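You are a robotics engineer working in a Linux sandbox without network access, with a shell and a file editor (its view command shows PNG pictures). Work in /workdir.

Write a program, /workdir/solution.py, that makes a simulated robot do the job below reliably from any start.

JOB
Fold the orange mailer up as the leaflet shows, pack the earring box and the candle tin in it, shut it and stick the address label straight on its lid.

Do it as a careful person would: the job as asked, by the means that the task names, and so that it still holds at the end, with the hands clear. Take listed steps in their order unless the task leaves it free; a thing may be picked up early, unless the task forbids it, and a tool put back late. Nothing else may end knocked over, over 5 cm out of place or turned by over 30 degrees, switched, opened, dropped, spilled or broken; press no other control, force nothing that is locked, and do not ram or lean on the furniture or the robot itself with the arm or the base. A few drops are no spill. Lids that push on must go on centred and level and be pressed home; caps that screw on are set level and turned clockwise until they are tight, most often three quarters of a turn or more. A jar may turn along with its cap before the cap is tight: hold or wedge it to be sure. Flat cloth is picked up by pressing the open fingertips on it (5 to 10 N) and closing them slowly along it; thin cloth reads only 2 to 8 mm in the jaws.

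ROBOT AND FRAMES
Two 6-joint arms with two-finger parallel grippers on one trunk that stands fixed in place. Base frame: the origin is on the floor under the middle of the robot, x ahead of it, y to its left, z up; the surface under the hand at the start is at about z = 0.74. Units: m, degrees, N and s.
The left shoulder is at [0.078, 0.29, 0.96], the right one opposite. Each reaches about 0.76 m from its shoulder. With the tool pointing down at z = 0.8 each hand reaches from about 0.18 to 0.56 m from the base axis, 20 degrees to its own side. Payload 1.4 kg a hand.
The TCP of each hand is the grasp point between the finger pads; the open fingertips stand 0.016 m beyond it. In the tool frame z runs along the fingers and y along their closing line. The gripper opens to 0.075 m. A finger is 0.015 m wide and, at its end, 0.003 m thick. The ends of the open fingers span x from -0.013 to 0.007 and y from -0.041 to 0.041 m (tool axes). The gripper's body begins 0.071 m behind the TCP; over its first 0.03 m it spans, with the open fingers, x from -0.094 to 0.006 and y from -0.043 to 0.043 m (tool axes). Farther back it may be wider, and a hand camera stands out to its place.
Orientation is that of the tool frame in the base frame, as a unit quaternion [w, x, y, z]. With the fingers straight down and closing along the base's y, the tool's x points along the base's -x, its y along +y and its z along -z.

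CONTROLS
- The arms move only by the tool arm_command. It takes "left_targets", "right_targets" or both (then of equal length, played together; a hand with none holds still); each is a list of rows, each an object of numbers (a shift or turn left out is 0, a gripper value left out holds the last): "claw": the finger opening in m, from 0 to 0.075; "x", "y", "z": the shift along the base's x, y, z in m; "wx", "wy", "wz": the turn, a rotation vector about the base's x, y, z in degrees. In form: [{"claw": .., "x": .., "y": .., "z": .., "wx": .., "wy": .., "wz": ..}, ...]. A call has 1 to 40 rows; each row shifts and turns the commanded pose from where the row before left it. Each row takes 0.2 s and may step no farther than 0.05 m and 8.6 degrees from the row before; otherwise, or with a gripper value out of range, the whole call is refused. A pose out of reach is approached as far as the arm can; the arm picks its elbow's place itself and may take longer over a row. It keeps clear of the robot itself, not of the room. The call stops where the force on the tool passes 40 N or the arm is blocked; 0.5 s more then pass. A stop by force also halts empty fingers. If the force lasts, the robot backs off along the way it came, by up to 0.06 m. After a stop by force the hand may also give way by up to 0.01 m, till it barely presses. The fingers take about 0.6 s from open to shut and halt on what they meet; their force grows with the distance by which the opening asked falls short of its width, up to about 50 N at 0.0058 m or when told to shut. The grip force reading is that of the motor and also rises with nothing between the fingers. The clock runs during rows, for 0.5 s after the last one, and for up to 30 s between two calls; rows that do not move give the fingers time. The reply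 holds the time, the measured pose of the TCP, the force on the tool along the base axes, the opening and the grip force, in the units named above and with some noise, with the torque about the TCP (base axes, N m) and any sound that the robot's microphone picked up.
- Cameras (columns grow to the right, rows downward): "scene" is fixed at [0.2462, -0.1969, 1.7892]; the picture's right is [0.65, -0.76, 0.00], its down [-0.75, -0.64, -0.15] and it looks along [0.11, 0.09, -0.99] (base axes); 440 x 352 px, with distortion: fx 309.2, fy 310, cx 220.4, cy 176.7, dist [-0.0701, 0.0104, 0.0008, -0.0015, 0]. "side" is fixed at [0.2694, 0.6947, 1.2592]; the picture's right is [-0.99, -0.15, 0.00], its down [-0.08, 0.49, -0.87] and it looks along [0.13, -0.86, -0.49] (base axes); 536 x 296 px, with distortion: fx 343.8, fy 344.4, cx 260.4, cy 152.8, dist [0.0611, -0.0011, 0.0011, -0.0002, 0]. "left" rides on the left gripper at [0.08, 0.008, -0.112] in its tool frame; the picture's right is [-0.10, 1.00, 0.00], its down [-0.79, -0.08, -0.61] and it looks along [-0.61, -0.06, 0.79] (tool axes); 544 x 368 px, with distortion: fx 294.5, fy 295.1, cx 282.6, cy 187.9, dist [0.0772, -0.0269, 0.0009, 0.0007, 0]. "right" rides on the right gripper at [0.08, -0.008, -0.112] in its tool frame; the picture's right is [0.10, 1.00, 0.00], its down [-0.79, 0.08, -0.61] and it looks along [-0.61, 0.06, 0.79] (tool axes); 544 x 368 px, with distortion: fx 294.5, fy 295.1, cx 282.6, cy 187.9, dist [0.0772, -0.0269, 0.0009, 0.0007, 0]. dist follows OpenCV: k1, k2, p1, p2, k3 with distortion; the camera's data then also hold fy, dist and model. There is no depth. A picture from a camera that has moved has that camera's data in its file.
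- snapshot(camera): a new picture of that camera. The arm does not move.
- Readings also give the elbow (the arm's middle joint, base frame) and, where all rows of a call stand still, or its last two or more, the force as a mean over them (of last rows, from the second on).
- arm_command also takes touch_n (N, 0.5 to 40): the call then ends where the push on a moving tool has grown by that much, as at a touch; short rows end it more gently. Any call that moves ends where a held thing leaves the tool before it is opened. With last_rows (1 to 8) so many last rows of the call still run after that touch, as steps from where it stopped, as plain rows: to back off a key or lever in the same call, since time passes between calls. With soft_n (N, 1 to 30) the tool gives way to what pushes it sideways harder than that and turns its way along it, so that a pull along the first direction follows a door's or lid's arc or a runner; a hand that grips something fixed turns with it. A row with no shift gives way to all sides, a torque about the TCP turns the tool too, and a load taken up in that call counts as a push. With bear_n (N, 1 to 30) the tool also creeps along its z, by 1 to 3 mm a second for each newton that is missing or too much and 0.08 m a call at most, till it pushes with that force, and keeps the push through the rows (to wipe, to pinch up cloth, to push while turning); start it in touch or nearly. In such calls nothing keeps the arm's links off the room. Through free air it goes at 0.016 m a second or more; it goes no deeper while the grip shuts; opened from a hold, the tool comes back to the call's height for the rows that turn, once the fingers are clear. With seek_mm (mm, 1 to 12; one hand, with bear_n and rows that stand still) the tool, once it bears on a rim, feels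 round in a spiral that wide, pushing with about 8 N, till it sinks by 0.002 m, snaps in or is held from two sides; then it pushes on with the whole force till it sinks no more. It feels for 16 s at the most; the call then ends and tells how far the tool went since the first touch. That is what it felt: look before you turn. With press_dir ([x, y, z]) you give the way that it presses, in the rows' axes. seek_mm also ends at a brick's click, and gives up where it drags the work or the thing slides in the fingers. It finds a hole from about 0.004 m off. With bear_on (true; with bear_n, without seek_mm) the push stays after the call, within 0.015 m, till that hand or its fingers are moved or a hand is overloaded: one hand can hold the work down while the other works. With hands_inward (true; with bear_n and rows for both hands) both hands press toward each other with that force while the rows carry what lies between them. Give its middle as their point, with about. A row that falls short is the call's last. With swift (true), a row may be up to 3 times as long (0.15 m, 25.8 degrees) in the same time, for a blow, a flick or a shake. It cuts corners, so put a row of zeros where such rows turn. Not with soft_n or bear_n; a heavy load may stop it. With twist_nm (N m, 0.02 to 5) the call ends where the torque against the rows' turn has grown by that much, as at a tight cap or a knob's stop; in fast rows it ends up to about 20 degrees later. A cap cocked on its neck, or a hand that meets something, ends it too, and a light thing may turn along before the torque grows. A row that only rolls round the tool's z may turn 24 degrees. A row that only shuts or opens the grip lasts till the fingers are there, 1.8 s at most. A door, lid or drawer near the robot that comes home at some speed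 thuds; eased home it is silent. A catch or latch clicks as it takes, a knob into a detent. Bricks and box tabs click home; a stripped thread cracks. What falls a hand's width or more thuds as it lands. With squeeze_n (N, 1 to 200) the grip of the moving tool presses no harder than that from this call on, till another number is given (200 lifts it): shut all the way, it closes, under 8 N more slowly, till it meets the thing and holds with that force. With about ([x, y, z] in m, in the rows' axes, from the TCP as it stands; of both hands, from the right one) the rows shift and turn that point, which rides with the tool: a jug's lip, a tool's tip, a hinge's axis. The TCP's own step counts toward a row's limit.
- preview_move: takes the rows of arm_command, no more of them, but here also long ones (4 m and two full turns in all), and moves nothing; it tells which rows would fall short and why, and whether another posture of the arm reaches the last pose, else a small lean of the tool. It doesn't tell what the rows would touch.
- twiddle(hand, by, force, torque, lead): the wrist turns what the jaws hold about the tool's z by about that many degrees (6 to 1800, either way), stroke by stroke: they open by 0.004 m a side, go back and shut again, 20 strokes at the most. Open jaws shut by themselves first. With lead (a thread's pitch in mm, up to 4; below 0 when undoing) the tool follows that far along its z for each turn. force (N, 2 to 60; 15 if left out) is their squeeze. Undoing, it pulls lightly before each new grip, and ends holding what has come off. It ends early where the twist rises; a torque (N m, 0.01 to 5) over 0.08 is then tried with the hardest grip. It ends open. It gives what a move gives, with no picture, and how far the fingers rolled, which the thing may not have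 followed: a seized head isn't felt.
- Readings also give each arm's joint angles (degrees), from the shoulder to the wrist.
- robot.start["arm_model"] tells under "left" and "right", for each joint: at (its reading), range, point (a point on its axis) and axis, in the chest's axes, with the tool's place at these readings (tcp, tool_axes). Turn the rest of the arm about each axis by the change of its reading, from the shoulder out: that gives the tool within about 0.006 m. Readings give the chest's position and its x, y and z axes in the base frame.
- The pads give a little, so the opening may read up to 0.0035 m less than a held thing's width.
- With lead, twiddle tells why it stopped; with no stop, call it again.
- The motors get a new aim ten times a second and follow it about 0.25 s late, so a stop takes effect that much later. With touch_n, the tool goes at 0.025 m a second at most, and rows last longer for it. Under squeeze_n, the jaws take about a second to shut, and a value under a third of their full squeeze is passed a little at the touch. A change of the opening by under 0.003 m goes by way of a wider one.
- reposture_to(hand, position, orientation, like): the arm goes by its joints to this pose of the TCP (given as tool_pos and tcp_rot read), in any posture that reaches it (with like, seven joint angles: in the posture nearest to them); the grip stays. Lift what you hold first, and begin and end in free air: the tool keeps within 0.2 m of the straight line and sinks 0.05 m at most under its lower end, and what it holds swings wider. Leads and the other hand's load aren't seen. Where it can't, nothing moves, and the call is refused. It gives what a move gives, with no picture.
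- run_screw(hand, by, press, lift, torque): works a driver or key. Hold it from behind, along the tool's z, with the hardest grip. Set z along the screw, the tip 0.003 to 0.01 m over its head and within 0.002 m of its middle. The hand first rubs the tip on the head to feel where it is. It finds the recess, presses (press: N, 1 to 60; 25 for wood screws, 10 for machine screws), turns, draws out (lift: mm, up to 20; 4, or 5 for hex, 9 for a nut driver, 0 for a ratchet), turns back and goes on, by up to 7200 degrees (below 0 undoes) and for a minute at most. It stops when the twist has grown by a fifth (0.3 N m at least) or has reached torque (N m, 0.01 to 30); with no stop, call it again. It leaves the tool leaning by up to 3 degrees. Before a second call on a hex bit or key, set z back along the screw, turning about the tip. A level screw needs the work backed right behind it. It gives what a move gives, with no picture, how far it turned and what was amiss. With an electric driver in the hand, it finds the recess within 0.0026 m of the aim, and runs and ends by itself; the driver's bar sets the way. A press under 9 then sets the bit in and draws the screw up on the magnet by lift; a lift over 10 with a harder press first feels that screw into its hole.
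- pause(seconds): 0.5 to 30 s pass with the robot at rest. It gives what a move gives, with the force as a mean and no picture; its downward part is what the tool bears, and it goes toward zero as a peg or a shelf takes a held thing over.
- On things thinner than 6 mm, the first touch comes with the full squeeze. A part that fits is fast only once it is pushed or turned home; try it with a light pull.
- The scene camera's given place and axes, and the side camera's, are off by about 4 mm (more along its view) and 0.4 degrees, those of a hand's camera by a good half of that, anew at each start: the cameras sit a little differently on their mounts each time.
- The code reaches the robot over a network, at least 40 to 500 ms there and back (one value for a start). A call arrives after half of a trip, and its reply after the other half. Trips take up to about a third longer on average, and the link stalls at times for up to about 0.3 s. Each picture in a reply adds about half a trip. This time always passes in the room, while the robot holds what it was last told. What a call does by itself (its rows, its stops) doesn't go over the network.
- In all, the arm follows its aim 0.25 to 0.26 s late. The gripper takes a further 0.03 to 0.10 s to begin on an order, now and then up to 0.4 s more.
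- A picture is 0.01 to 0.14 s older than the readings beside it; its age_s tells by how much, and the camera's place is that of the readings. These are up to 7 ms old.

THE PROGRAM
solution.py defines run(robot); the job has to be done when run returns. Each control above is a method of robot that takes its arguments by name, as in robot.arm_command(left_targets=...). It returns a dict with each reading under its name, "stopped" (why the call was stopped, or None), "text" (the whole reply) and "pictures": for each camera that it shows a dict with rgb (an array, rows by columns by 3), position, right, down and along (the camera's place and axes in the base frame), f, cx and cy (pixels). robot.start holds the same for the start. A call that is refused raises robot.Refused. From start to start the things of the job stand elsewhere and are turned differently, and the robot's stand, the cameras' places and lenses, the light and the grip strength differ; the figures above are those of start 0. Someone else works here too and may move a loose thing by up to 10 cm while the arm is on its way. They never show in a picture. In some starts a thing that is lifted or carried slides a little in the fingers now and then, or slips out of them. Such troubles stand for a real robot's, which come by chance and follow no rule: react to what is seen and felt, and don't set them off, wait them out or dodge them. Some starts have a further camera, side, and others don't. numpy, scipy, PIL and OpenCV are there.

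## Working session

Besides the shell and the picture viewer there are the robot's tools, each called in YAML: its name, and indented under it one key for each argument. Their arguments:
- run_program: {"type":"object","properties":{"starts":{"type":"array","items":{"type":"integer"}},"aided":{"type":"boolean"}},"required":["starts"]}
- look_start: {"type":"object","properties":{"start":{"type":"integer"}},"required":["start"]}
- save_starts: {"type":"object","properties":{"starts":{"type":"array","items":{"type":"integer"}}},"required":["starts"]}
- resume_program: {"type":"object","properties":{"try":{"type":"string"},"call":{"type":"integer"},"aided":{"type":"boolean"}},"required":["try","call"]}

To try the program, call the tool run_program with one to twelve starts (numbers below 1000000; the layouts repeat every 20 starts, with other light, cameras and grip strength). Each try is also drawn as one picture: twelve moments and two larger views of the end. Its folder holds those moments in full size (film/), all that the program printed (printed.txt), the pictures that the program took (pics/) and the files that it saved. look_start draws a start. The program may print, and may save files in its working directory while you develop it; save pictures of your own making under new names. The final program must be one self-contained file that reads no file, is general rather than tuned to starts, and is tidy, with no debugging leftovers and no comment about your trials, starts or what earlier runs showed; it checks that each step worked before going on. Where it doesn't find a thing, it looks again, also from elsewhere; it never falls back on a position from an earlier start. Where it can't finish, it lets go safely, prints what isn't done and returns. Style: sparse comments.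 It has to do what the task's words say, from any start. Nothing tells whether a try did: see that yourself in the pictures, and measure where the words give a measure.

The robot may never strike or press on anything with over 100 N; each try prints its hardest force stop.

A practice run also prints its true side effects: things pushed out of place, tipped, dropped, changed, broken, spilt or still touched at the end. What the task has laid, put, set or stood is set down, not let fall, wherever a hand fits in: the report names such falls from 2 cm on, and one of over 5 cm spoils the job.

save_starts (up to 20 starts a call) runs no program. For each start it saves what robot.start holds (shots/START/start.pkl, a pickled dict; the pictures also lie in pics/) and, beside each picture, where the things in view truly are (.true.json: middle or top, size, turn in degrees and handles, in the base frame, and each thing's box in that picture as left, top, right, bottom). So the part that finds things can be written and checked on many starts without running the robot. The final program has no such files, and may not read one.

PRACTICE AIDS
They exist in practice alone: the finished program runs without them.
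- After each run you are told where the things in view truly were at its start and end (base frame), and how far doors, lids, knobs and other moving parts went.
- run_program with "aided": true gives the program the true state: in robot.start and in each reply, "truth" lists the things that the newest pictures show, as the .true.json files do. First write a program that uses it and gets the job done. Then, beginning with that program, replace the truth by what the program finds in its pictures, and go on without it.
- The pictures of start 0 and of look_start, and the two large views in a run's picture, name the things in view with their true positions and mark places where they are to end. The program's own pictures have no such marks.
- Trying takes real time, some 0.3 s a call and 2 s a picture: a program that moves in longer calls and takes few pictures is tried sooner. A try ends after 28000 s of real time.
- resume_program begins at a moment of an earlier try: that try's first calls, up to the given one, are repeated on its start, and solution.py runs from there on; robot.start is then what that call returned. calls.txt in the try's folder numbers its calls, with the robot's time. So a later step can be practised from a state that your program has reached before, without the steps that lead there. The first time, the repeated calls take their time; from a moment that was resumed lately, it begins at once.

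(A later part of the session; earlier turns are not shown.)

```bash
cd /workdir; cat src/core.py
```

```text
"""Folds the mailer, packs it, shuts it and labels it.

Lengths are in mm and angles in degrees. The world frame is the robot's base frame lifted to the table top.
"""
import copy
import re
from functools import partial
from itertools import islice, product, starmap
from operator import itemgetter

import cv2
import numpy as np
from scipy.ndimage import map_coordinates
from scipy.optimize import least_squares
from scipy.spatial.transform import Rotation

TABLE = np.array([0, 0, 740.0])
HANDS = ('left', 'right')
SIDE = {'left': 1, 'right': -1}
EYE = np.eye(3)
first, second = itemgetter(0), itemgetter(1)


class Trouble(Exception):
    pass


# ---------------------------------------------------------------- geometry

def rx(a):
    c, s = np.cos(np.radians(a)), np.sin(np.radians(a))
    return np.array([[1, 0, 0], [0, c, -s], [0, s, c]])


def ry(a):
    c, s = np.cos(np.radians(a)), np.sin(np.radians(a))
    return np.array([[c, 0, s], [0, 1, 0], [-s, 0, c]])


def rz(a):
    c, s = np.cos(np.radians(a)), np.sin(np.radians(a))
    return np.array([[c, -s, 0], [s, c, 0], [0, 0, 1]])


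def turn(v):
    return cv2.Rodrigues(np.radians(np.asarray(v, float)))[0]


def unturn(R):
    return np.degrees(Rotation.from_matrix(R).as_rotvec())


def wrap(a):
    return (a + 180) % 360 - 180


def polar(r, a):
    return r * np.array([np.cos(np.radians(a)), np.sin(np.radians(a))])


def heading(v):
    return np.degrees(np.arctan2(v[1], v[0]))


def norm(v):
    return np.sqrt(np.sum(np.square(v), -1))


def place(pose):
    """Axes and origin of a pose (x, y, yaw) on the table."""
    return rz(pose[2]), np.array([pose[0], pose[1], 0.0])


DOWN = np.diag([-1.0, 1.0, -1.0])


def tilt(az, pitch=0, roll=0):
    """Tool down, its slanted side facing az degrees left of +y; pitch tips it that way, roll to its left."""
    return rz(90 + az) @ ry(-pitch) @ rx(roll) @ DOWN


def lean(az, x, y):
    """Tool down, its slanted side facing az, with its body leaning toward +x and +y by these angles."""
    return turn((-y, x, 0)) @ tilt(az)


# ---------------------------------------------------------------- arms

LIMITS = np.array([[-148, 173], [-88, 118], [2, 175], [-88, 88], [2, 178], [-118, 118]], float)
STIFFNESS = np.array([85, 85, 85, 15, 15, 12.0]) * 1000
DEAD_BAND = np.array([0.27, 0.75, 0.46, 0.42, 0.42, 0.42])
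PLAY = np.array([0.15, 0.06, 0, 0, 0.04, 0.04])
FLEX = np.array([0, 0.05, 0.03, 0.38, 0.37, 0.3])
BEYOND = np.triu(np.tile([0, 1.3, 1.0, 0.45, 0.35, 0.65], (6, 1)))
SHOULDER = np.array([60, 300, 220.9])
UPPER, FORE, WRIST, BEND = 264, 252.5, 74.4, 13.65
FLANGE = np.array([44, 0, 166.3])
TIP, HEEL = np.array([-1, 0, 16.0]), np.array([6, 0, -71.0])


def chain(q, sg):
    """TCP, tool axes, and a point and direction of each joint's axis."""
    o = SHOULDER * [1, sg, 1]
    R = rz(-sg * q[0])
    points, axes = [o], [np.array([0, 0, -sg * 1.0])]
    for step, angle in (((20, 0, 0), q[1]), ((0, 0, UPPER), q[2] - BEND), ((0, 0, FORE), q[3] + BEND)):
        o = o + R @ step
        points.append(o)
        axes.append(R[:, 1])
        R = R @ ry(angle)
    o = o + WRIST * R[:, 2]
    axes.append(-sg * R[:, 0])
    R = R @ rx(-sg * (q[4] - 90))
    axes.append(-sg * R[:, 2])
    R = R @ rz(-sg * q[5])
    return o + R @ FLANGE, R, np.array(points + [o, o]), np.array(axes)


def solve(p, R, sg):
    """Joint angles for a TCP pose, and how much farther the arm could stretch."""
    w = p - R @ FLANGE - SHOULDER * [1, sg, 1]
    az = heading(w)
    M = rz(-az) @ R
    pitch = np.arctan2(M[0, 2], M[2, 2]) % (2 * np.pi)
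    r = np.hypot(w[0], w[1]) - 20 - WRIST * np.sin(pitch)
    z = w[2] - WRIST * np.cos(pitch)
    e = np.arccos(min(1, max(-1, (r * r + z * z - UPPER ** 2 - FORE ** 2) / (2 * UPPER * FORE))))
    q2 = np.degrees(np.arctan2(r, z) - np.arctan2(FORE * np.sin(e), UPPER + FORE * np.cos(e)))
    q3 = np.degrees(e) + BEND
    q = np.array([-sg * az, q2, q3, np.degrees(pitch) - q2 - q3,
                  90 + sg * np.degrees(np.arcsin(min(1, max(-1, M[1, 2])))),
                  -sg * np.degrees(np.arctan2(M[1, 0], M[1, 1]))])
    return q, UPPER + FORE - np.hypot(r, z)


def sag(q, sg):
    """How far the joints give under the arm's weight without the readings showing it."""
    _, R, J, axes = chain(q, sg)
    centres = np.array([J[1], (J[1] + J[2]) / 2, (J[2] + J[3]) / 2, (J[3] + J[4]) / 2, J[4] + 20 * R[:, 2],
                        J[4] + R @ [10, 0, 80]])
    lever = BEYOND @ centres - BEYOND.sum(1)[:, None] * J
    torque = 9.81e-3 * (lever[:, 0] * axes[:, 1] - lever[:, 1] * axes[:, 0])
    return FLEX * torque + 0.11 * np.tanh(torque / [1, 0.3, 0.3, 0.1, 0.1, 0.5])


BLADE = np.array([(-1, 2, 13, 4), (-5, 3, 3, 7), (-3, 5, -12, 9), (-19, 5, -12, 9), (-5, 8, -33, 12), (-25, 8, -33, 12),
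                  (-42, 8, -33, 12), (-6, 12, -55, 14), (-32, 12, -55, 14), (-58, 12, -55, 14), (-82, 12, -58, 13)], float)
PALM = np.array([(x, y, -76, 17) for x in (-80, -56, -32, -8) for y in (-28, 0, 28)]
                + [(-44, 0, z, 33) for z in (-105, -130, -155, -180)]
                + [(x, 0, -122, 10) for x in (0, 20, 40, 60)] + [(90, 0, -123, 25)], float)
TRUNK = [(EYE, np.array([0, 0, 130]), np.array([145, 450, 25])), (EYE, np.array([0, 0, 460]), np.array([70, 70, 350]))]


def spheres(q, sg, claw):
    """Centres and radii of spheres that cover an arm from its elbow on, the fingers first."""
    p, R, J, axes = chain(q, sg)
    blade = BLADE + [0, claw / 2, 0, 0]
    hand = np.vstack([blade, blade * [1, -1, 1, 1], PALM])
    links = np.vstack([J[4] + np.outer([-15, 30, 70], sg * axes[4]), J[3] + np.outer([-15, 15], axes[3]),
                       J[2] + np.outer(np.arange(6) / 6, J[3] - J[2])])
    return np.vstack([p + hand[:, :3] @ R.T, links]), np.concatenate([hand[:, 3], np.full(len(links), 38)])


def stack(boxes):
    return [np.array(column) for column in zip(*boxes)]


TRUNK_BOXES = stack(TRUNK)


def gap(body, boxes):
    """The least distance of the spheres from the boxes (stacked axes, centres, half sizes)."""
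    centres, radii = body
    R, c, half = boxes
    return (norm(np.maximum(np.abs((centres - c[:, None]) @ R) - half[:, None], 0)) - radii).min()


def apart(a, b):
    return (norm(a[0][:, None] - b[0]) - a[1][:, None] - b[1]).min()


def route(start, goal, room, margin):
    """Joint waypoints that keep room(q) over the margin, except close to the two ends."""
    lever = np.resize([7, 7, 5, 4, 3, 2.0], len(start))
    far = lambda a, b: norm((a - b) * lever)
    ends = [(q, room(q) - 3) for q in (start, goal)]

    def free(a, b):
        steps = np.linspace(a, b, int(far(a, b) / 12) + 2)[1:]
        return all(room(q) >= min([margin] + [r + 0.15 * far(q, e) for e, r in ends]) for q in steps)

    if free(start, goal):
        return [start, goal]
    if len(start) > 6:
        return None
    rng = np.random.default_rng(0)
    trees = [[[start]], [[goal]]]
    for k in range(1500):
        spread = 15 + k / 15
        aim = np.clip(start + rng.random() * (goal - start) + spread * rng.uniform(-1, 1, 6), *(LIMITS + [5, -5]).T)
        a = min(trees[k % 2], key=lambda path: far(path[-1], aim))
        q = a[-1] + (aim - a[-1]) * min(1, 80 / far(aim, a[-1]))
        again, stretch = solve(*chain(q, 1)[:2], 1)
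        if stretch < 4 or np.abs(again - q).max() > 0.1 or not free(a[-1], q):
            continue
        trees[k % 2].append(a + [q])
        b = min(trees[1 - k % 2], key=lambda path: far(path[-1], q))
        if free(q, b[-1]):
            path = (a + [q] + b[::-1])[::1 - 2 * (k % 2)]
            for _ in range(40):
                i, j = np.sort(rng.uniform(0, len(path) - 1, 2))
                u, v = (path[int(t)] + t % 1 * (path[int(t) + 1] - path[int(t)]) for t in (i, j))
                if int(j) > int(i) and free(u, v):
                    path = path[:int(i) + 1] + [u, v] + path[int(j) + 1:]
            return path
    return None


class Way:
    """A waypoint: a fingertip's place (finger +1 or -1, 0 for their middle) and the force it exerts."""

    def __init__(self, tip, R, claw, finger=0, force=(0, 0, 0), speed=150):
        self.tip, self.R, self.claw, self.finger, self.speed = np.asarray(tip, float), R, claw, finger, speed
        self.force = np.asarray(force, float)
        self.p = self.tip - R @ (TIP + [0, finger * claw / 2, 0])

    def but(self, **changes):
        """A copy with these changes and, unless one is given, no force."""
        return Way(**{'tip': self.tip, 'R': self.R, 'claw': self.claw, 'finger': self.finger, 'speed': self.speed, **changes})

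    def by(self, x=0, y=0, z=0, **changes):
        return self.but(tip=self.tip + [x, y, z], **changes)

    def back(self, distance, **changes):
        return self.but(tip=self.tip - distance * self.R[:, 2], **changes)

    def moved(self, R, t):
        return self.but(tip=R @ self.tip + t, R=R @ self.R, force=R @ self.force)

    def mirrored(self):
        flip = np.array([-1, 1, 1])
        return self.but(tip=flip * self.tip, R=flip[:, None] * self.R * [1, -1, 1], finger=-self.finger,
                        force=flip * self.force)


class Arm:
    """One arm. Its error holds the joints' offsets, the shift and turn of its base, and those of its camera."""

    def __init__(self, name, reply):
        self.name, self.sg = name, SIDE[name]
        self.bias, self.drag = np.zeros(6), np.zeros(6)
        self.correct(np.r_[np.zeros(10), -0.8, np.zeros(7)])
        self.read(reply)
        self.claw = self.opening
        self.lost = self.reset = False
        self.load, self.contact = None, TIP
        self.resync()

    def correct(self, error):
        self.error, self.offset, self.Rb = error, error[:6], turn(error[9:12])
        shoulder = SHOULDER * [1, self.sg, 1]
        self.tb = shoulder + error[6:9] - self.Rb @ shoulder
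        along = np.array([-0.6092, -self.sg * 0.06, 0.7907])
        right = np.cross(along, [0, 0, 1])
        self.lens = np.array([79.5, self.sg * 7.8, -111.7]), np.c_[right, np.cross(along, right), along]
        self.lens = self.lens[0], self.lens[1] / norm(self.lens[1].T)

    def read(self, reply):
        w, x, y, z = reply[self.name + '_tcp_rot']
        self.seen = 1000 * np.array(reply[self.name + '_tool_pos']) - TABLE, Rotation.from_quat([x, y, z, w]).as_matrix()
        self.q = solve(*self.seen, self.sg)[0]
        self.opening = 1000 * reply[self.name + '_opening']

    def resync(self):
        self.sent, self.aim, self.push = self.seen, self.q.copy(), np.zeros(3)
        self.drag = np.zeros(6)

    def forward(self, q):
        """The true pose of the TCP at these readings."""
        p, R = chain(q + self.offset + sag(q + self.offset, self.sg), self.sg)[:2]
        return self.Rb @ p + self.tb, self.Rb @ R

    def inverse(self, p, R, exact=True):
        """The readings for a true pose, and the room left to the limits (mm of stretch or degrees)."""
        q, stretch = solve((p - self.tb) @ self.Rb, self.Rb.T @ R, self.sg)
        q = q - self.offset - (sag(q - sag(q, self.sg), self.sg) if exact else 0)
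        return q, min((q - LIMITS[:, 0]).min(), (LIMITS[:, 1] - q).min(), stretch)

    def body(self, q=None, claw=None):
        centres, radii = spheres((self.q if q is None else q) + self.offset, self.sg, self.claw if claw is None else claw)
        return centres @ self.Rb.T + self.tb, radii

    def laden(self, q, claw):
        """The body with one more sphere for what the hand carries."""
        centres, radii = self.body(q, claw)
        if not self.load:
            return centres, radii
        p, R = self.forward(q)
        return np.vstack([centres, p + self.load['ahead'] * R[:, 2]]), np.r_[radii, self.load['radius']]

    def dropped(self):
        return bool(self.load) and self.opening < self.load['width'] - 6

    def camera(self, q, drag):
        p, R = self.forward(q - PLAY * drag)
        Rc = R @ self.lens[1]
        return p + R @ self.lens[0] + Rc @ self.error[12:15], Rc @ turn(self.error[15:])

    def tip(self, finger=0):
        p, R = self.forward(self.q - PLAY * self.drag)
        return p + R @ (TIP + [0, finger * self.opening / 2, 0])

    def give(self, q, force):
        """Joint deflections that make the hand exert this force at its point of contact."""
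        p, R, points, axes = chain(q, self.sg)
        return np.degrees(np.cross(axes, p + R @ self.contact - points) @ force / STIFFNESS)

    def softness(self, q, direction):
        """How many mm the fingertip gives for each newton along this direction."""
        p, R, points, axes = chain(q, self.sg)
        return (np.cross(axes, p + R @ TIP - points) @ direction) ** 2 @ (1 / STIFFNESS)

    def steps(self, a, b):
        """How many rows the leg from state a to waypoint b needs."""
        p, R, force = a
        q = self.inverse(b.p, b.R, False)[0]
        sunk = norm(chain(q + self.give(q, b.force - force), self.sg)[0] - chain(q, self.sg)[0])
        spin = norm(unturn(b.R @ R.T))
        return int(np.ceil(max((norm(b.p - p) + sunk) / (0.2 * b.speed), spin / min(6.0, 1 + 0.045 * b.speed), 1) - 1e-6))

    def row(self, p, R, force, claw):
        q = self.inverse(p, R)[0]
        if np.abs(q - self.aim).max() > 0.01:
            self.drag = np.clip(self.drag + (q - self.aim) / 0.08, -1, 1)
        self.aim, self.push, self.claw, self.reset = q, force, claw, False
        p, R = chain(q + self.drag * (DEAD_BAND + PLAY) - self.bias + self.give(q, force), self.sg)[:2]
        shift, spin = p - self.sent[0], unturn(R @ self.sent[1].T)
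        scale = min(1, 49 / (norm(shift) + 1e-9), 8.5 / (norm(spin) + 1e-9))
        shift, spin = shift * scale, spin * scale
        self.sent = self.sent[0] + shift, turn(spin) @ self.sent[1]
        row = dict(zip(('x', 'y', 'z', 'wx', 'wy', 'wz'), map(float, np.r_[shift / 1000, spin])))
        return dict(row, claw=float(np.clip(claw / 1000, 0, 0.075)))


class Rig:
    def __init__(self, robot):
        self.robot = robot
        self.arms = {h: Arm(h, robot.start) for h in HANDS}
        self.text = ''

    def call(self, control, **arguments):
        try:
            reply = getattr(self.robot, control)(**arguments)
        except self.robot.Refused as refusal:
            for arm in self.arms.values():
                arm.lost |= arm.name + '_targets' in arguments
            raise Trouble(f'a call was refused: {refusal}') from None
        if 'left_tool_pos' in reply:
            for arm in self.arms.values():
                arm.read(reply)
        self.text += reply['text']
        return reply

    def move(self, paths, hold=0, contact=TIP, **options):
        """Plays the hands' waypoints leg by leg together. Returns why it stopped early, or None."""
        arms = [self.arms[h] for h in paths]
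        for a in arms:
            a.contact = contact
        state = {a.name: (*a.forward(a.aim), a.push) for a in arms}
        plan = {a.name: [] for a in arms}
        for leg in range(max(map(len, paths.values()))):
            ways = {a.name: paths[a.name][min(leg, len(paths[a.name]) - 1)] for a in arms}
            n = max(a.steps(state[a.name], ways[a.name]) for a in arms)
            for a in arms:
                (p, R, force), w = state[a.name], ways[a.name]
                spin = unturn(w.R @ R.T)
                for t in np.arange(1, n + 1) / n:
                    plan[a.name].append((p + t * (w.p - p), turn(t * spin) @ R, force + t * (w.force - force), w.claw))
                state[a.name] = w.p, w.R, w.force
        return self.play({h: rows + rows[-1:] * hold for h, rows in plan.items()}, **options)

    def play(self, plan, **options):
        count, done, shortfalls = len(next(iter(plan.values()))), 0, 0
        while done < count:
            part = {h: rows[done:done + 40] for h, rows in plan.items()}
            for a in self.arms.values():
                # a stop takes the push off an idle hand too
                if a.reset and a.name not in plan and a.push.any():
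                    part[a.name] = [(*a.forward(a.aim), a.push, a.claw)] * min(40, count - done)
            reply = self.call('arm_command', **options,
                              **{h + '_targets': [self.arms[h].row(*s) for s in rows] for h, rows in part.items()})
            stop, short = reply['stopped'], re.search(r'out of reach.*?row (\d+).*?short by ([\d.]+) m and ([\d.]+)', reply['text'])
            if not stop and 'out of reach' not in reply['text']:
                done += 40
                continue
            for a in self.arms.values():
                if a.name in plan:
                    a.resync()
                    a.lost |= not stop
                elif stop:
                    a.sent, a.reset = a.seen, True
            if stop:
                row = re.search(r'row (\d+)', stop)
                if 'left the tool' not in stop or not row or any(a.dropped() for a in self.arms.values()):
                    return stop
                done += max(int(row[1]) - 1, 1)
                continue
            # a row that falls only a little short is passed over
            shortfalls += 1
            if not short or float(short[2]) > 0.03 or float(short[3]) > 10 or shortfalls > 6:
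                return 'out of reach'
            done += int(short[1])
            for name in plan:
                self.anchor(self.arms[name])
        return None

    def anchor(self, arm):
        """After a row out of reach the commanded pose is unknown; this sets it to the present one."""
        p, R = arm.seen
        self.call('reposture_to', hand=arm.name, position=((p + TABLE) / 1000).tolist(),
                  orientation=np.roll(Rotation.from_matrix(R).as_quat(), 1).tolist())
        arm.resync()
        arm.sent, arm.lost = (p, R), False

    def travel(self, goals, clear, margin=20):
        """Takes the hands through free air to these waypoints, together where they can, else in the given order."""
        arms = [self.arms[h] for h in goals]
        ends = []
        for a in arms:
            if a.lost:
                self.anchor(a)
            q, room = a.inverse(goals[a.name].p, goals[a.name].R)
            if room < 0:
                raise Trouble(f'the {a.name} hand cannot reach {goals[a.name].tip.round()}')
            ends.append(q)
            a.bias *= 1 - min(0.7, np.abs(q - a.aim).max() / 60)
        idle = [a.body() for a in self.arms.values() if a not in arms]

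        def room(q):
            moving = [a.laden(joints, max(a.opening, goals[a.name].claw)) for a, joints in zip(arms, q.reshape(-1, 6))]
            return min([clear(body) for body in moving] + [apart(*moving, *idle) - 12])

        path = route(np.concatenate([a.aim for a in arms]), np.concatenate(ends), room, margin)
        if path is None and len(arms) > 1:
            for h in goals:
                self.travel({h: goals[h]}, clear, margin)
            return
        if path is None and margin > 8:
            return self.travel(goals, clear, margin / 2)
        if path is None:
            raise Trouble(f'no free way for the {arms[0].name} hand')
        fine = np.vstack([path[:1]] + [np.linspace(a, b, 12)[1:] for a, b in zip(path, path[1:])]).reshape(-1, len(arms), 6)
        cost = np.full(len(fine) - 1, 1e-6)
        for k, a in enumerate(arms):
            poses = [chain(q, a.sg)[:2] for q in fine[:, k]]
            cost = np.maximum(cost, [max(norm(p1 - p0) / 42, norm(unturn(R1 @ R0.T)) / 7.5)
                                     for (p0, R0), (p1, R1) in zip(poses, poses[1:])])
        clock = np.r_[0, np.cumsum(cost)]
        ticks = np.linspace(0, clock[-1], int(clock[-1]) + 2)[1:]
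        plan = {}
        for k, a in enumerate(arms):
            joints = np.array([np.interp(ticks, clock, column) for column in fine[:, k].T]).T
            plan[a.name] = [(*a.forward(q), np.zeros(3), goals[a.name].claw) for q in joints]
        stop = self.play(plan)
        if stop:
            raise Trouble(f'a move through free air was stopped: {stop}')

    def settle(self, *hands, within=1.2):
        """Takes out what friction has left, for hands in free air."""
        for _ in range(2):
            rows = {}
            for a in map(self.arms.get, hands):
                p, R = a.forward(a.aim)
                if norm(p + R @ TIP - a.tip()) < within:
                    continue
                miss = a.aim - a.q + PLAY * a.drag
                way = np.where(np.abs(a.drag) > 0.99, a.drag, np.sign(miss))
                a.bias = np.clip(a.bias - np.where(way == a.drag, miss, 0), -1.5, 1.5)
                # a joint that has overshot goes back and comes again from the same side
                a.drag = np.where(miss * way < -0.08, -1.3 * way, way)
                rows[a.name + '_targets'] = [a.row(p, R, a.push, a.claw) for _ in range(2)]
                a.drag = way
                rows[a.name + '_targets'] += [a.row(p, R, a.push, a.claw) for _ in range(2)]
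            if not rows:
                return
            self.call('arm_command', **rows)
```

```bash
cd /workdir; cat dev/lg.sh; sh dev/lg.sh 074_start26 12 15 | cut -c1-200
```

```text
# sh dev/lg.sh RUNDIR FROM TO : compact log of chores FROM..TO-1
awk "/^== $2 /{p=1} /^== $3 /{p=0} p" runs/$1/log.txt | sed 's/o+90 t+90 i+90 f+9. b+..//; s/o-90 t-90 i-90 f-9. b-..//; s/ | cpu.*//; s/ [fbo][+-]\(89\|90\)//g' | cut -c1-170
== 12 the tuck flap call 406 t 777 cpu 35
  SHOVE 406 (372 55 -95) (420 40 -90)
  LOOK 409 (372 55 -95)  F89 B88 L3   | true (2 3 -0) F89 B88 L3 t+94 i+85 t-95
    412 r(44 -52 32) e(-0 0 -0) F(3 -1 0) o46.1 | (2 3 -0) 
    413 r(44 -52 32) e(-1 0 -0) F(1 -0 0) o2.3 | (2 3 -0) 
    414 r(59 1 32) e(-1 -2 1) F(2 -2 0) o2.3 | (12 49 5) 
    415 r(44 -57 32) e(-1 1 0) F(-1 2 -1) o38.1 | (1 1 0) 
    416 r(48 -60 85) e(-1 0 3) F(-1 0 -1) o38.1 | (1 1 0) 
  LOOK 422 l r (418 41 -90)  F88 B88 L4   | true (2 3 -0) L3 t+94 t-95 i-84
  AT 422 (418 41 -90) s 1 leeway 27
  LOOK 424 (418 41 -90)  F88 B88 L4   | true (2 3 -0) L3 t+94 i+85 t-95
    426 l(-42 52 120) e(-0 1 -0) F(-1 0 1) o39.6 | (2 3 -0) 
    427 l(-42 52 120) e(-0 1 -0) F(-1 1 1) o2.3 | (2 3 -0) 
    428 l(-42 53 120) e(0 -0 -0) F(1 -3 0) o2.3 | (2 2 -0) 
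  LOOK 430 r (417 42 -90)  F88 B89   | true (3 3 0) B88 t+94 t-95 i-84
    433 r(25 70 202) e(-1 -0 -1) F(0 -1 -0) o1.0 | (3 4 0) 
    434 r(25 58 205) e(-4 -9 -5)r(-2 0 1) F(0 8 -1) o0.5 l(-42 53 120) e(-2 11 2)r(3 0 -0) F(-1 -5 1) o2.3 | (4 17 -1) T15
    435 r(25 49 205) e(-3 -5 -7) F(-1 10 0) o0.5 l(-42 53 120) e(-1 10 2)r(4 0 -1) F(-0 -6 0) o2.3 | (4 16 -1) T19
    436 r(25 36 202) e(-2 -0 -8) F(0 8 2) o0.5 l(-42 53 120) e(1 8 1)r(4 1 -1) F(-1 -4 0) o2.3 | (4 13 -2) L7 T28
    437 r(25 24 194) e(-1 0 -10) F(-1 7 2) o0.5 l(-42 53 120) e(2 7 0)r(4 1 -2) F(0 -5 1) o2.3 | (5 12 -2) T49
    438 r(25 16 184) e(0 -13 -20)r(-3 -2 1) F(-0 3 1) o0.9 l(-42 53 120) e(2 7 0)r(3 1 -1) F(0 -4 -1) o2.5 | (5 11 -1) T87
    439 r(25 11 171) e(3 -11 -18)r(-3 -2 0) F(-1 4 2) o0.9 l(-42 53 120) e(3 6 0)r(2 1 -1) F(-0 -0 1) o2.5 | (6 10 0) T96
    440 r(25 10 158) e(3 -7 -16)r(-2 -2 0) F(-2 3 0) o0.9 l(-42 53 120) e(4 5 0)r(2 1 -1) F(-0 3 0) o2.5 | (6 10 0) L4 T109
    441 r(25 13 145) e(4 -5 -14)r(-2 -2 -0) F(-1 1 1) o0.9 l(-42 53 120) e(5 3 -0)r(1 1 -1) F(-0 2 0) o2.5 | (7 10 0) T120
    442 r(25 20 135) e(2 -6 -5)r(-2 -0 1) F(2 -5 5) o0.9 l(-42 53 120) e(2 5 -0) F(-1 3 0) o2.5 | (5 11 1) 
    444 r(120 0 200) e(0 1 -1) F(-1 2 -1) o1.2 l(-42 53 120) e(-0 6 -0) F(1 -1 0) o1.8 | (3 12 1) T71
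    445 l(-42 53 120) e(1 5 -1) F(2 1 -1) o30.1 | (3 12 1) 
    446 l(-122 52 187) e(0 -4 -1) F(1 -1 -0) o30.1 | (3 12 1) 
  LOOK 451 l r (426 40 -89)  F88 B90 T72   | true (1 3 0) L3 T71 t+94 t-95 i-84
== 13 the right lid wing call 451 t 871 cpu 39
  AT 451 (426 40 -89) s 1 leeway 28
  LOOK 453 (426 34 -89)  F88 B90 T72   | true (-5 3 0) F89 B88 L3 T71 t-95 i-84
    455 l(-39 -52 32) e(-1 0 -0) F(-1 1 1) o34.3 | (1 3 0) 
    456 l(-39 -52 32) e(-1 1 -1) F(-0 -2 -0) o28.3 | (1 3 0) 
    457 l(-39 -52 32) e(-0 2 -0) F(-0 -1 1) o2.2 | (2 5 0) 
    458 l(-39 -52 32) e(-2 0 -3) F(0 -1 15) o2.2 | (1 5 0) 
  LOOK 460 r (428 37 -89)  F94 B90 T72   | true (-2 3 0) F89 B88 L3 i+85 t-95 i-85
    463 r(106 72 112) e(-0 -0 0) F(0 3 -1) o1.1 | (-2 3 0) 
    464 r(111 59 112) e(-1 -11 -3)r(-3 -0 1) F(0 6 -1) o1.1 | (-1 3 0) w+9
    465 r(111 41 112) e(-5 -9 1)r(-2 1 1) F(1 6 -1) o1.1 | (-1 3 -1) w+21
    466 r(107 28 112) e(-3 -3 1) F(3 3 -1) o1.1 | (-1 2 -1) w+32
    467 r(98 17 112) e(-5 1 4)r(1 1 1) F(2 3 -1) o1.1 | (-1 2 -1) w+55
    468 r(86 10 112) e(-1 7 6) F(2 1 -1) o1.1 | (-1 2 -1) w+70
    469 r(72 11 112) e(-2 7 7) F(3 -2 0) o1.0 | (-2 3 0) w+104
    470 r(57 19 112) e(-3 6 5) F(3 -2 1) o1.0 | (-2 3 0) L1 w+133
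    471 r(44 31 112) e(-0 10 8)r(2 1 -1) F(4 -3 2) o1.0 | (-2 3 0) w+151
    472 r(36 44 112) e(3 12 9)r(2 1 -2) F(3 -5 1) o1.0 | (-2 3 0) L-3 w+167
    473 r(34 52 112) e(5 13 8)r(2 1 -2) F(1 -6 1) o0.9 | (-2 3 0) L-9
    475 r(135 -25 130) e(-0 7 4) F(-1 2 -1) o0.9 | (-2 4 0) B85 w+103
    476 l(-41 -59 32) e(1 2 1) F(0 1 -1) o26.1 | (-2 4 0) 
    477 l(-59 -62 85) e(1 1 1) F(1 -0 -2) o26.1 | (-2 4 0) 
  LOOK 482 l r (429 41 -89)  F89 B84 T69  w+102  | true (2 3 -0) L-0 T70 t+93 i+86 w+103 t-94
== 14 the left lid wing call 482 t 936 cpu 41
  AT 482 (429 41 -89) s -1 leeway 20
  LOOK 484 (429 40 -89)  F89 B84 T69  w+102  | true (1 3 0) F90 B85 L-0 T70 t+93 i+86 w+103 t-94
    487 r(39 -52 32) e(0 0 -0) F(-0 1 0) o34.7 | (2 3 -0) 
    488 r(39 -52 32) e(-1 1 1) F(-0 -2 0) o27.8 | (2 3 -0) L-0
    489 r(39 -52 32) e(-1 2 2) F(1 -2 1) o2.6 | (1 5 -0) 
    490 r(39 -52 32) e(1 0 -1) F(-1 -1 14) o2.6 | (1 5 -0) 
  LOOK 492 l (431 42 -89)  F89 B84 T70  w+102  | true (3 3 -0) F90 B85 t+93 i+86 w+103 i-85
    496 l(-105 85 112) e(1 -0 2) F(-0 3 -0) o1.9 | (3 3 -0) 
    497 l(-111 70 112) e(4 -12 0)r(-4 -0 -0) F(1 0 -0) o1.9 | (3 3 -0) w-7
    498 l(-111 41 112) e(6 -9 2)r(-2 -2 -0) F(-1 6 -0) o1.9 | (3 2 1) w-23
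    499 l(-107 28 112) e(4 -4 4) F(-2 5 -0) o1.9 | (3 2 1) w-36
    500 l(-98 17 112) e(3 -1 7)r(1 -1 -1) F(-2 3 -0) o1.9 | (3 2 1) w-57
    501 l(-86 10 112) e(3 -0 8)r(1 -2 -1) F(-2 2 -2) o1.9 | (3 2 1) w-84
    502 l(-72 11 112) e(5 -1 9)r(1 -2 -1) F(-3 -1 0) o1.5 | (3 2 1) w-108
    503 l(-57 19 112) e(3 0 10)r(1 -2 -1) F(-2 -2 1) o1.5 | (3 2 -0) w-127
    504 l(-44 31 112) e(1 4 11)r(2 -2 1) F(-2 -3 0) o1.5 | (3 2 -0) L-4 w-150
    505 l(-36 44 112) e(-4 8 12)r(2 -1 1) F(-2 -4 2) o1.7 | (4 2 -0) w-155
    507 l(-135 -25 130) e(-0 1 7)r(1 -1 1) F(-0 2 -2) o1.3 | (4 3 -0) w-92
    508 r(41 -59 32) e(2 0 -4) F(-1 2 -1) o26.2 | (4 3 -0) 
    509 r(59 -62 85) e(-1 0 0) F(-2 1 -2) o26.2 | (4 3 -0) 
  LOOK 514 l r (432 41 -89)  F89 B84 T69  w+104  w-93 | true (2 2 0) T70 t+93 w+103 t-94 i-86 w-92
```

```bash
cd /workdir; sh dev/lg.sh 074_start26 15 16 | cut -c1-200; echo; sh dev/lg.sh 074_start24 15 16 | cut -c1-200;  echo; sh dev/lg.sh 074_start20 15 16 | cut -c1-200
```

```text
== 15 shutting the lid call 514 t 1007 cpu 43
  SHOVE 514 (432 41 -89) (400 20 -60)
  LOOK 517 (431 35 -89)  F89 B84 T69  w+105  w-93 | true (-4 3 -0) F90 B84 T70 t+93 t-94 i-86 w-92
    520 l(-44 -52 32) e(1 1 1) F(-1 -1 1) o34.1 | (2 2 0) 
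    521 l(-44 -52 32) e(-0 2 1) F(-1 -2 1) o28.0 | (2 2 0) 
    522 l(-44 -52 32) e(-0 2 1) F(-1 -3 0) o2.4 | (2 4 -1) L-1
    523 l(7 -99 32) e(1 2 2) F(-0 1 -1) o2.4 | (23 -27 29) 
    524 l(-44 -57 32) e(3 0 2) F(2 1 0) o26.8 | (5 3 0) 
    525 l(-55 -60 85) e(3 0 1) F(1 0 -0) o26.8 | (5 3 0) 
  LOOK 531 l r (402 19 -61)  F90 B84 T70  w+102  w-93 | true (4 2 1) F90 T70 t+93 w+102 t-94 i-86 w-92
  AT 531 (402 19 -61) s -1 leeway 16
  LOOK 534 (403 18 -60)  F90 B84 T70  w+101  w-93 | true (2 1 0) B85 T70 t+93 w+102 t-94 i-86 w-92
    536 l(-15 74 162) e(-0 0 1) F(-1 -1 4) o26.3 | (4 2 1) T98 t+93
  LOOK 537 (404 18 -60)  F90 B85 T70  w+103  w-93 | true (1 0 0) B85 T98 t+93 w+102 t-94 i-86 w-92
    538 l(-15 68 142) e(-0 -5 1) F(-1 -1 7) o26.4 | (4 4 1) t16 L29 T116
    539 l(-15 -10 88) e(-10 -0 -11)r(-0 2 0) F(-0 1 3) o25.9 | (-3 30 -2) L81 T72 t-94 i-86
    540 l(-15 -11 86) e(-11 1 -11)r(0 2 1) F(0 2 0) o50.0 | (-4 29 -2) T69
    541 l(-15 -16 59) e(-11 7 7)r(1 2 1) F(-6 -0 18) o55.7 | (-3 28 -2) L86 T33
    543 l(-15 -25 120) e(-2 -0 -6) F(-1 1 -1) o56.0 | (0 8 6) L58 T37
  LOOK 548 l r (407 25 -55)  F90 B92 L53 T42  w+90  w-90 | true (2 1 -0) B91 L54 T37 t+93 w+102 t-94 i-86 w-92
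  AT 548 (407 25 -55) s -1 leeway 17
  LOOK 551 (408 24 -55)  F90 B92 L53 T42  w+90  w-90 | true (2 0 -0) F90 B91 L54 T37 w+102 t-94 i-86 w-92
    554 l(-15 -18 127) e(1 0 1) F(0 0 -1) o26.3 | (2 1 -0) B91 L54
  LOOK 555 (408 24 -56)  F90 B92 L53 T42  w+90  w-90 | true (1 1 1) F90 B91 L54 T37 t+93 w+102 t-94 i-86 w-92
    556 l(-15 -18 109) e(-10 -4 -14)r(-1 3 -0) F(0 -1 2) o26.3 | (-2 6 -3) L68 T43
    557 l(-15 -19 88) e(-8 -4 -9)r(-1 2 -0) F(0 1 2) o26.1 | (-1 18 -4) L84 T46
    558 l(-15 -20 86) e(-11 1 -10)r(-0 2 1) F(0 1 -1) o50.4 | (-1 18 -4) L81 T49
    559 l(-15 -25 59) e(-11 6 6)r(1 2 1) F(-5 -1 15) o56.1 | (-1 17 -4) L87 T17
    561 l(-15 -25 120) e(-1 4 0) F(-1 -0 -2) o56.6 | (6 14 -3) L56 T32
  LOOK 566 l r (420 30 -58)  F90 B92 L53 T35  w+101  w-90 | true (3 1 -0) L54 T32 t+93 w+102 t-94 i-86 w-92
  AT 566 (420 30 -58) s -1 leeway 17
  LOOK 569 (421 29 -57)  F90 B92 L53 T36  w+101  w-90 | true (2 0 -1) F89 B91 L54 T32 w+102 t-94 i-86 w-92
    572 l(-15 -18 127) e(1 0 -0) F(-0 -1 1) o26.3 | (3 1 -0) 
  LOOK 573 (421 28 -59)  F90 B92 L53 T36  w+101  w-90 | true (0 1 1) F89 B91 L54 T32 t+93 w+102 t-94 i-86 w-92
    574 l(-15 -18 109) e(-9 -5 -13)r(-1 3 -0) F(2 1 2) o26.3 | (-0 5 -1) L69 T37
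    575 l(-15 -18 88) e(-10 -3 -10)r(-1 3 -0) F(-1 -0 2) o26.6 | (0 17 -4) L86 T40
    576 l(-15 -19 86) e(-12 -1 -11)r(-1 3 0) F(0 -1 -1) o50.4 | (0 17 -4) L82 T45
    577 l(-15 -24 59) e(-12 5 5)r(1 2 1) F(-6 -2 17) o56.0 | (0 17 -4) L88 T10
    579 l(-15 -25 120) e(-3 4 -0) F(-2 -1 -1) o56.4 | (4 14 -3) L56 T26
  LOOK 584 l r (431 36 -61)  F89 B92 L53 T31  w+101  w-90 | true (3 1 0) F89 L54 T26 t+93 w+102 t-94 i-86 w-92
  AT 584 (431 36 -61) s -1 leeway 17
  LOOK 587 (432 35 -61)  F89 B93 L51 T31  w+101  w-90 | true (2 1 -0) F89 B91 L54 T26 w+102 t-94 i-86 w-92
    590 l(-15 -18 126) e(-0 0 0) F(-1 -0 0) o26.4 | (3 1 0) 
  LOOK 591 (431 35 -62)  F89 B92 L53 T31  w+101  w-90 | true (2 2 1) F89 B91 L54 T27 t+93 w+102 t-94 i-86 w-92
    592 l(-15 -18 109) e(-10 -7 -13)r(-2 3 -0) F(-0 -1 2) o26.4 | (0 3 -1) L69 T31
    593 l(-15 -19 88) e(-9 -5 -10)r(-2 3 -0) F(-0 0 3) o26.4 | (2 16 -4) L86 T36
    594 l(-15 -20 86) e(-12 -3 -11)r(-1 3 0) F(-0 0 -1) o49.9 | (2 16 -4) L82 T40
    595 l(-15 -25 59) e(-11 3 5)r(1 2 1) F(-5 -0 15) o55.9 | (2 16 -4) L88 T4
    597 l(-15 -25 120) e(-3 5 1) F(-0 1 -2) o56.1 | (6 15 -3) L55 T23
  LOOK 602 l r (445 39 -64)  F88 B92 L53 T26  w+103  w-90 | true (2 2 0) L54 T23 t+93 w+102 t-94 i-86 w-92
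  TROUBLE 602 the mailer has not taken the fold
GAVE UP shutting the lid

== 15 shutting the lid call 517 t 864 cpu 38
  SHOVE 517 (432 40 -89) (400 20 -60)
  LOOK 520 (432 40 -88)  F89 B85 T74  w+105  w-95 | true (-4 3 0) F90 B85 L-1 T74 t+94 t-94 i-86 w-94
    522 l(-44 -52 32) e(-1 -0 -0) F(1 1 0) o33.9 | (-4 3 1) L-1
    523 l(-44 -52 32) e(-0 1 -1) F(-1 -2 0) o27.8 | (-4 3 1) 
    524 l(-44 -52 32) e(0 1 -1) F(-1 -2 0) o2.2 | (-4 3 1) 
    525 l(6 -99 32) e(-2 2 -0) F(2 2 -0) o2.2 | (15 -28 29) 
    526 l(-44 -57 32) e(-0 1 -1) F(2 1 -1) o26.2 | (-2 7 0) 
    527 l(-55 -60 85) e(-1 -0 -2) F(-2 1 -2) o26.2 | (-2 6 0) 
  LOOK 533 l r (402 22 -60)  F90 B85 T74  w+104  w-94 | true (-2 4 -0) T74 t+94 w+103 t-94 i-86 w-94
  AT 533 (402 22 -60) s -1 leeway 19
  LOOK 536 (404 20 -60)  F90 B85 T74  w+104  w-93 | true (-4 3 -0) B85 T74 t+94 w+103 t-94 i-86 w-94
    539 l(-15 73 162) e(1 -1 -0) F(-1 0 2) o25.8 | (-1 5 -0) T98
  LOOK 540 (404 19 -58)  F90 B85 T74  w+104  w-92 | true (-4 4 -2) B85 T98 t+94 w+103 t-94 i-86 w-94
    541 l(-15 67 142) e(2 21 13)r(5 -1 2) F(-2 2 9) o26.3 | (-1 5 -0) t8 T114
    542 l(-15 -11 88) e(-10 -3 -11)r(-2 3 -0) F(-0 -0 2) o26.0 | (-6 47 -5) L70 T78
    543 l(-15 -12 86) e(-13 -2 -14)r(-2 3 0) F(-1 -1 -1) o50.0 | (-4 56 -7) L58 T85
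    544 l(-15 -17 59) e(-30 -7 -31)r(-1 7 -0) F(-2 -3 1) o55.7 | (-4 73 -11) L45 T91
    546 l(-15 -25 120) e(-1 1 -4) F(1 -0 -2) o55.7 | (-1 76 -10) L36 T78
  LOOK 551 l r (465 58 -70)  F94 B92 L35 T82  w+105  w-92 | true (-2 3 0) F90 L36 T78 t+94 w+103 t-94 i-86 w-94
  SHOVE 551 (465 58 -70) (400 20 -60)
  LOOK 554 (481 59 -73)  F94 B92 L31 T82  w+105  w-92 | true (-2 4 -0) F90 B91 L32 T79 w+103 t-94 i-86 w-94
  TROUBLE 554 the mailer has been moved
  LOOK 562 l r (491 62 -74)  F92 B92 L30 T80  w+104  w-93 | true (-2 3 0) L31 T78 t+94 w+103 t-94 i-86 w-94
  SHOVE 562 (491 62 -74) (400 20 -60)
  JUMP 564 orange mailer (24 -22)
  JUMP 564 earring box (23 -21)
  JUMP 564 candle tin (19 -20)
  LOOK 565 (514 35 -72)  F92 B87 L24 T80  w+104  w-93 | true (-7 6 0) F90 B91 L57 T81 w+103 t-94 i-86 w-93
  TROUBLE 565 the mailer has been moved
  LOOK 572 l r (524 39 -74)  F90 B92 L35 T78  w+103  w-92 | true (-2 4 0) F90 L37 T78 t+94 w+103 t-94 i-86 w-93
  SHOVE 572 (524 39 -74) (400 20 -60)
  TROUBLE 573 no free way for the left hand
  LOOK 578 l r (524 38 -74)  F90 B92 L36 T79  w+104  w-92 | true (-3 4 0) L37 T78 t+94 w+103 t-94 i-86 w-93
  SHOVE 578 (524 38 -74) (400 20 -60)
  TROUBLE 579 no free way for the left hand
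  LOOK 584 l r (524 38 -74)  F90 B92 L36 T80  w+104  w-92 | true (-3 4 0) L37 T78 t+94 w+103 t-94 i-86 w-93
  SHOVE 584 (524 38 -74) (400 20 -60)
  TROUBLE 585 no free way for the left hand
  LOOK 590 l r (524 38 -74)  F90 B92 L36 T80  w+103  w-93 | true (-3 4 0) L37 T78 t+94 w+103 t-94 i-86 w-93
  TROUBLE 590 the mailer has not taken the fold
GAVE UP shutting the lid

== 15 shutting the lid call 500 t 950 cpu 37
  SHOVE 500 (425 13 -92) (400 20 -50)
  LOOK 503 (425 12 -91)  F91 B84 T66  w+105  w-94 | true (-0 4 -1) F90 B85 L-1 T66 t+94 t-94 i-85 w-95
    506 l(-44 -52 32) e(-1 -0 -0) F(-1 0 1) o34.4 | (1 4 -0) L-1
    507 l(-44 -52 32) e(2 1 3) F(-1 -2 0) o28.4 | (1 4 -0) 
    508 l(-44 -52 32) e(1 -0 3) F(-1 -2 -0) o2.5 | (2 5 -0) 
    509 l(-5 -93 32) e(4 2 3) F(-1 -0 -1) o2.5 | (-2 -19 41) 
    510 l(-44 -57 32) e(5 -1 3) F(1 0 -0) o26.4 | (7 2 -1) 
    511 l(-55 -60 85) e(3 -2 1) F(2 0 -1) o26.4 | (7 2 -1) 
  LOOK 517 l r (400 17 -50)  F91 B85 T67  w+105  w-95 | true (5 4 -1) F90 T66 t+94 w+103 t-94 i-85 w-95
  AT 517 (400 17 -50) s -1 leeway 18
  LOOK 520 (401 13 -50)  F92 B84 T67  w+105  w-94 | true (1 5 -1) B85 T66 t+94 w+103 t-94 i-85 w-95
    522 l(-15 73 162) e(0 -0 1) F(0 0 4) o25.9 | (5 4 -1) T101
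  LOOK 523 (402 13 -50)  F92 B84 T67  w+105  w-95 | true (1 5 -1) B85 T101 t+93 w+103 t-94 i-85 w-95
    524 l(-15 68 142) e(-0 -6 -1)r(-1 1 -0) F(-2 -0 8) o26.7 | (5 6 -1) t16 L31 T116
    525 l(-15 -11 88) e(-3 -2 -9)r(-0 2 -0) F(-0 -0 3) o26.9 | (3 13 -2) B90 L79 t-94
    526 l(-15 -12 86) e(-3 10 -1)r(3 1 1) F(-0 1 3) o49.7 | (3 13 -2) F84 L71 T98
    527 l(-15 -17 59) e(-4 10 2)r(2 1 1) F(-5 1 16) o55.4 | (3 -4 -1) L93 T86 i-86
    529 l(-15 -25 120) e(-3 -1 -5) F(-0 0 -1) o55.7 | (5 -8 -0) L85 T93 t+93
  LOOK 534 l r (392 10 -50)  F88 B90 L88 T83  w+105  w-90 | true (5 3 -0) F84 L85 T93 t+93 w+103 t-94 i-86 w-95
```

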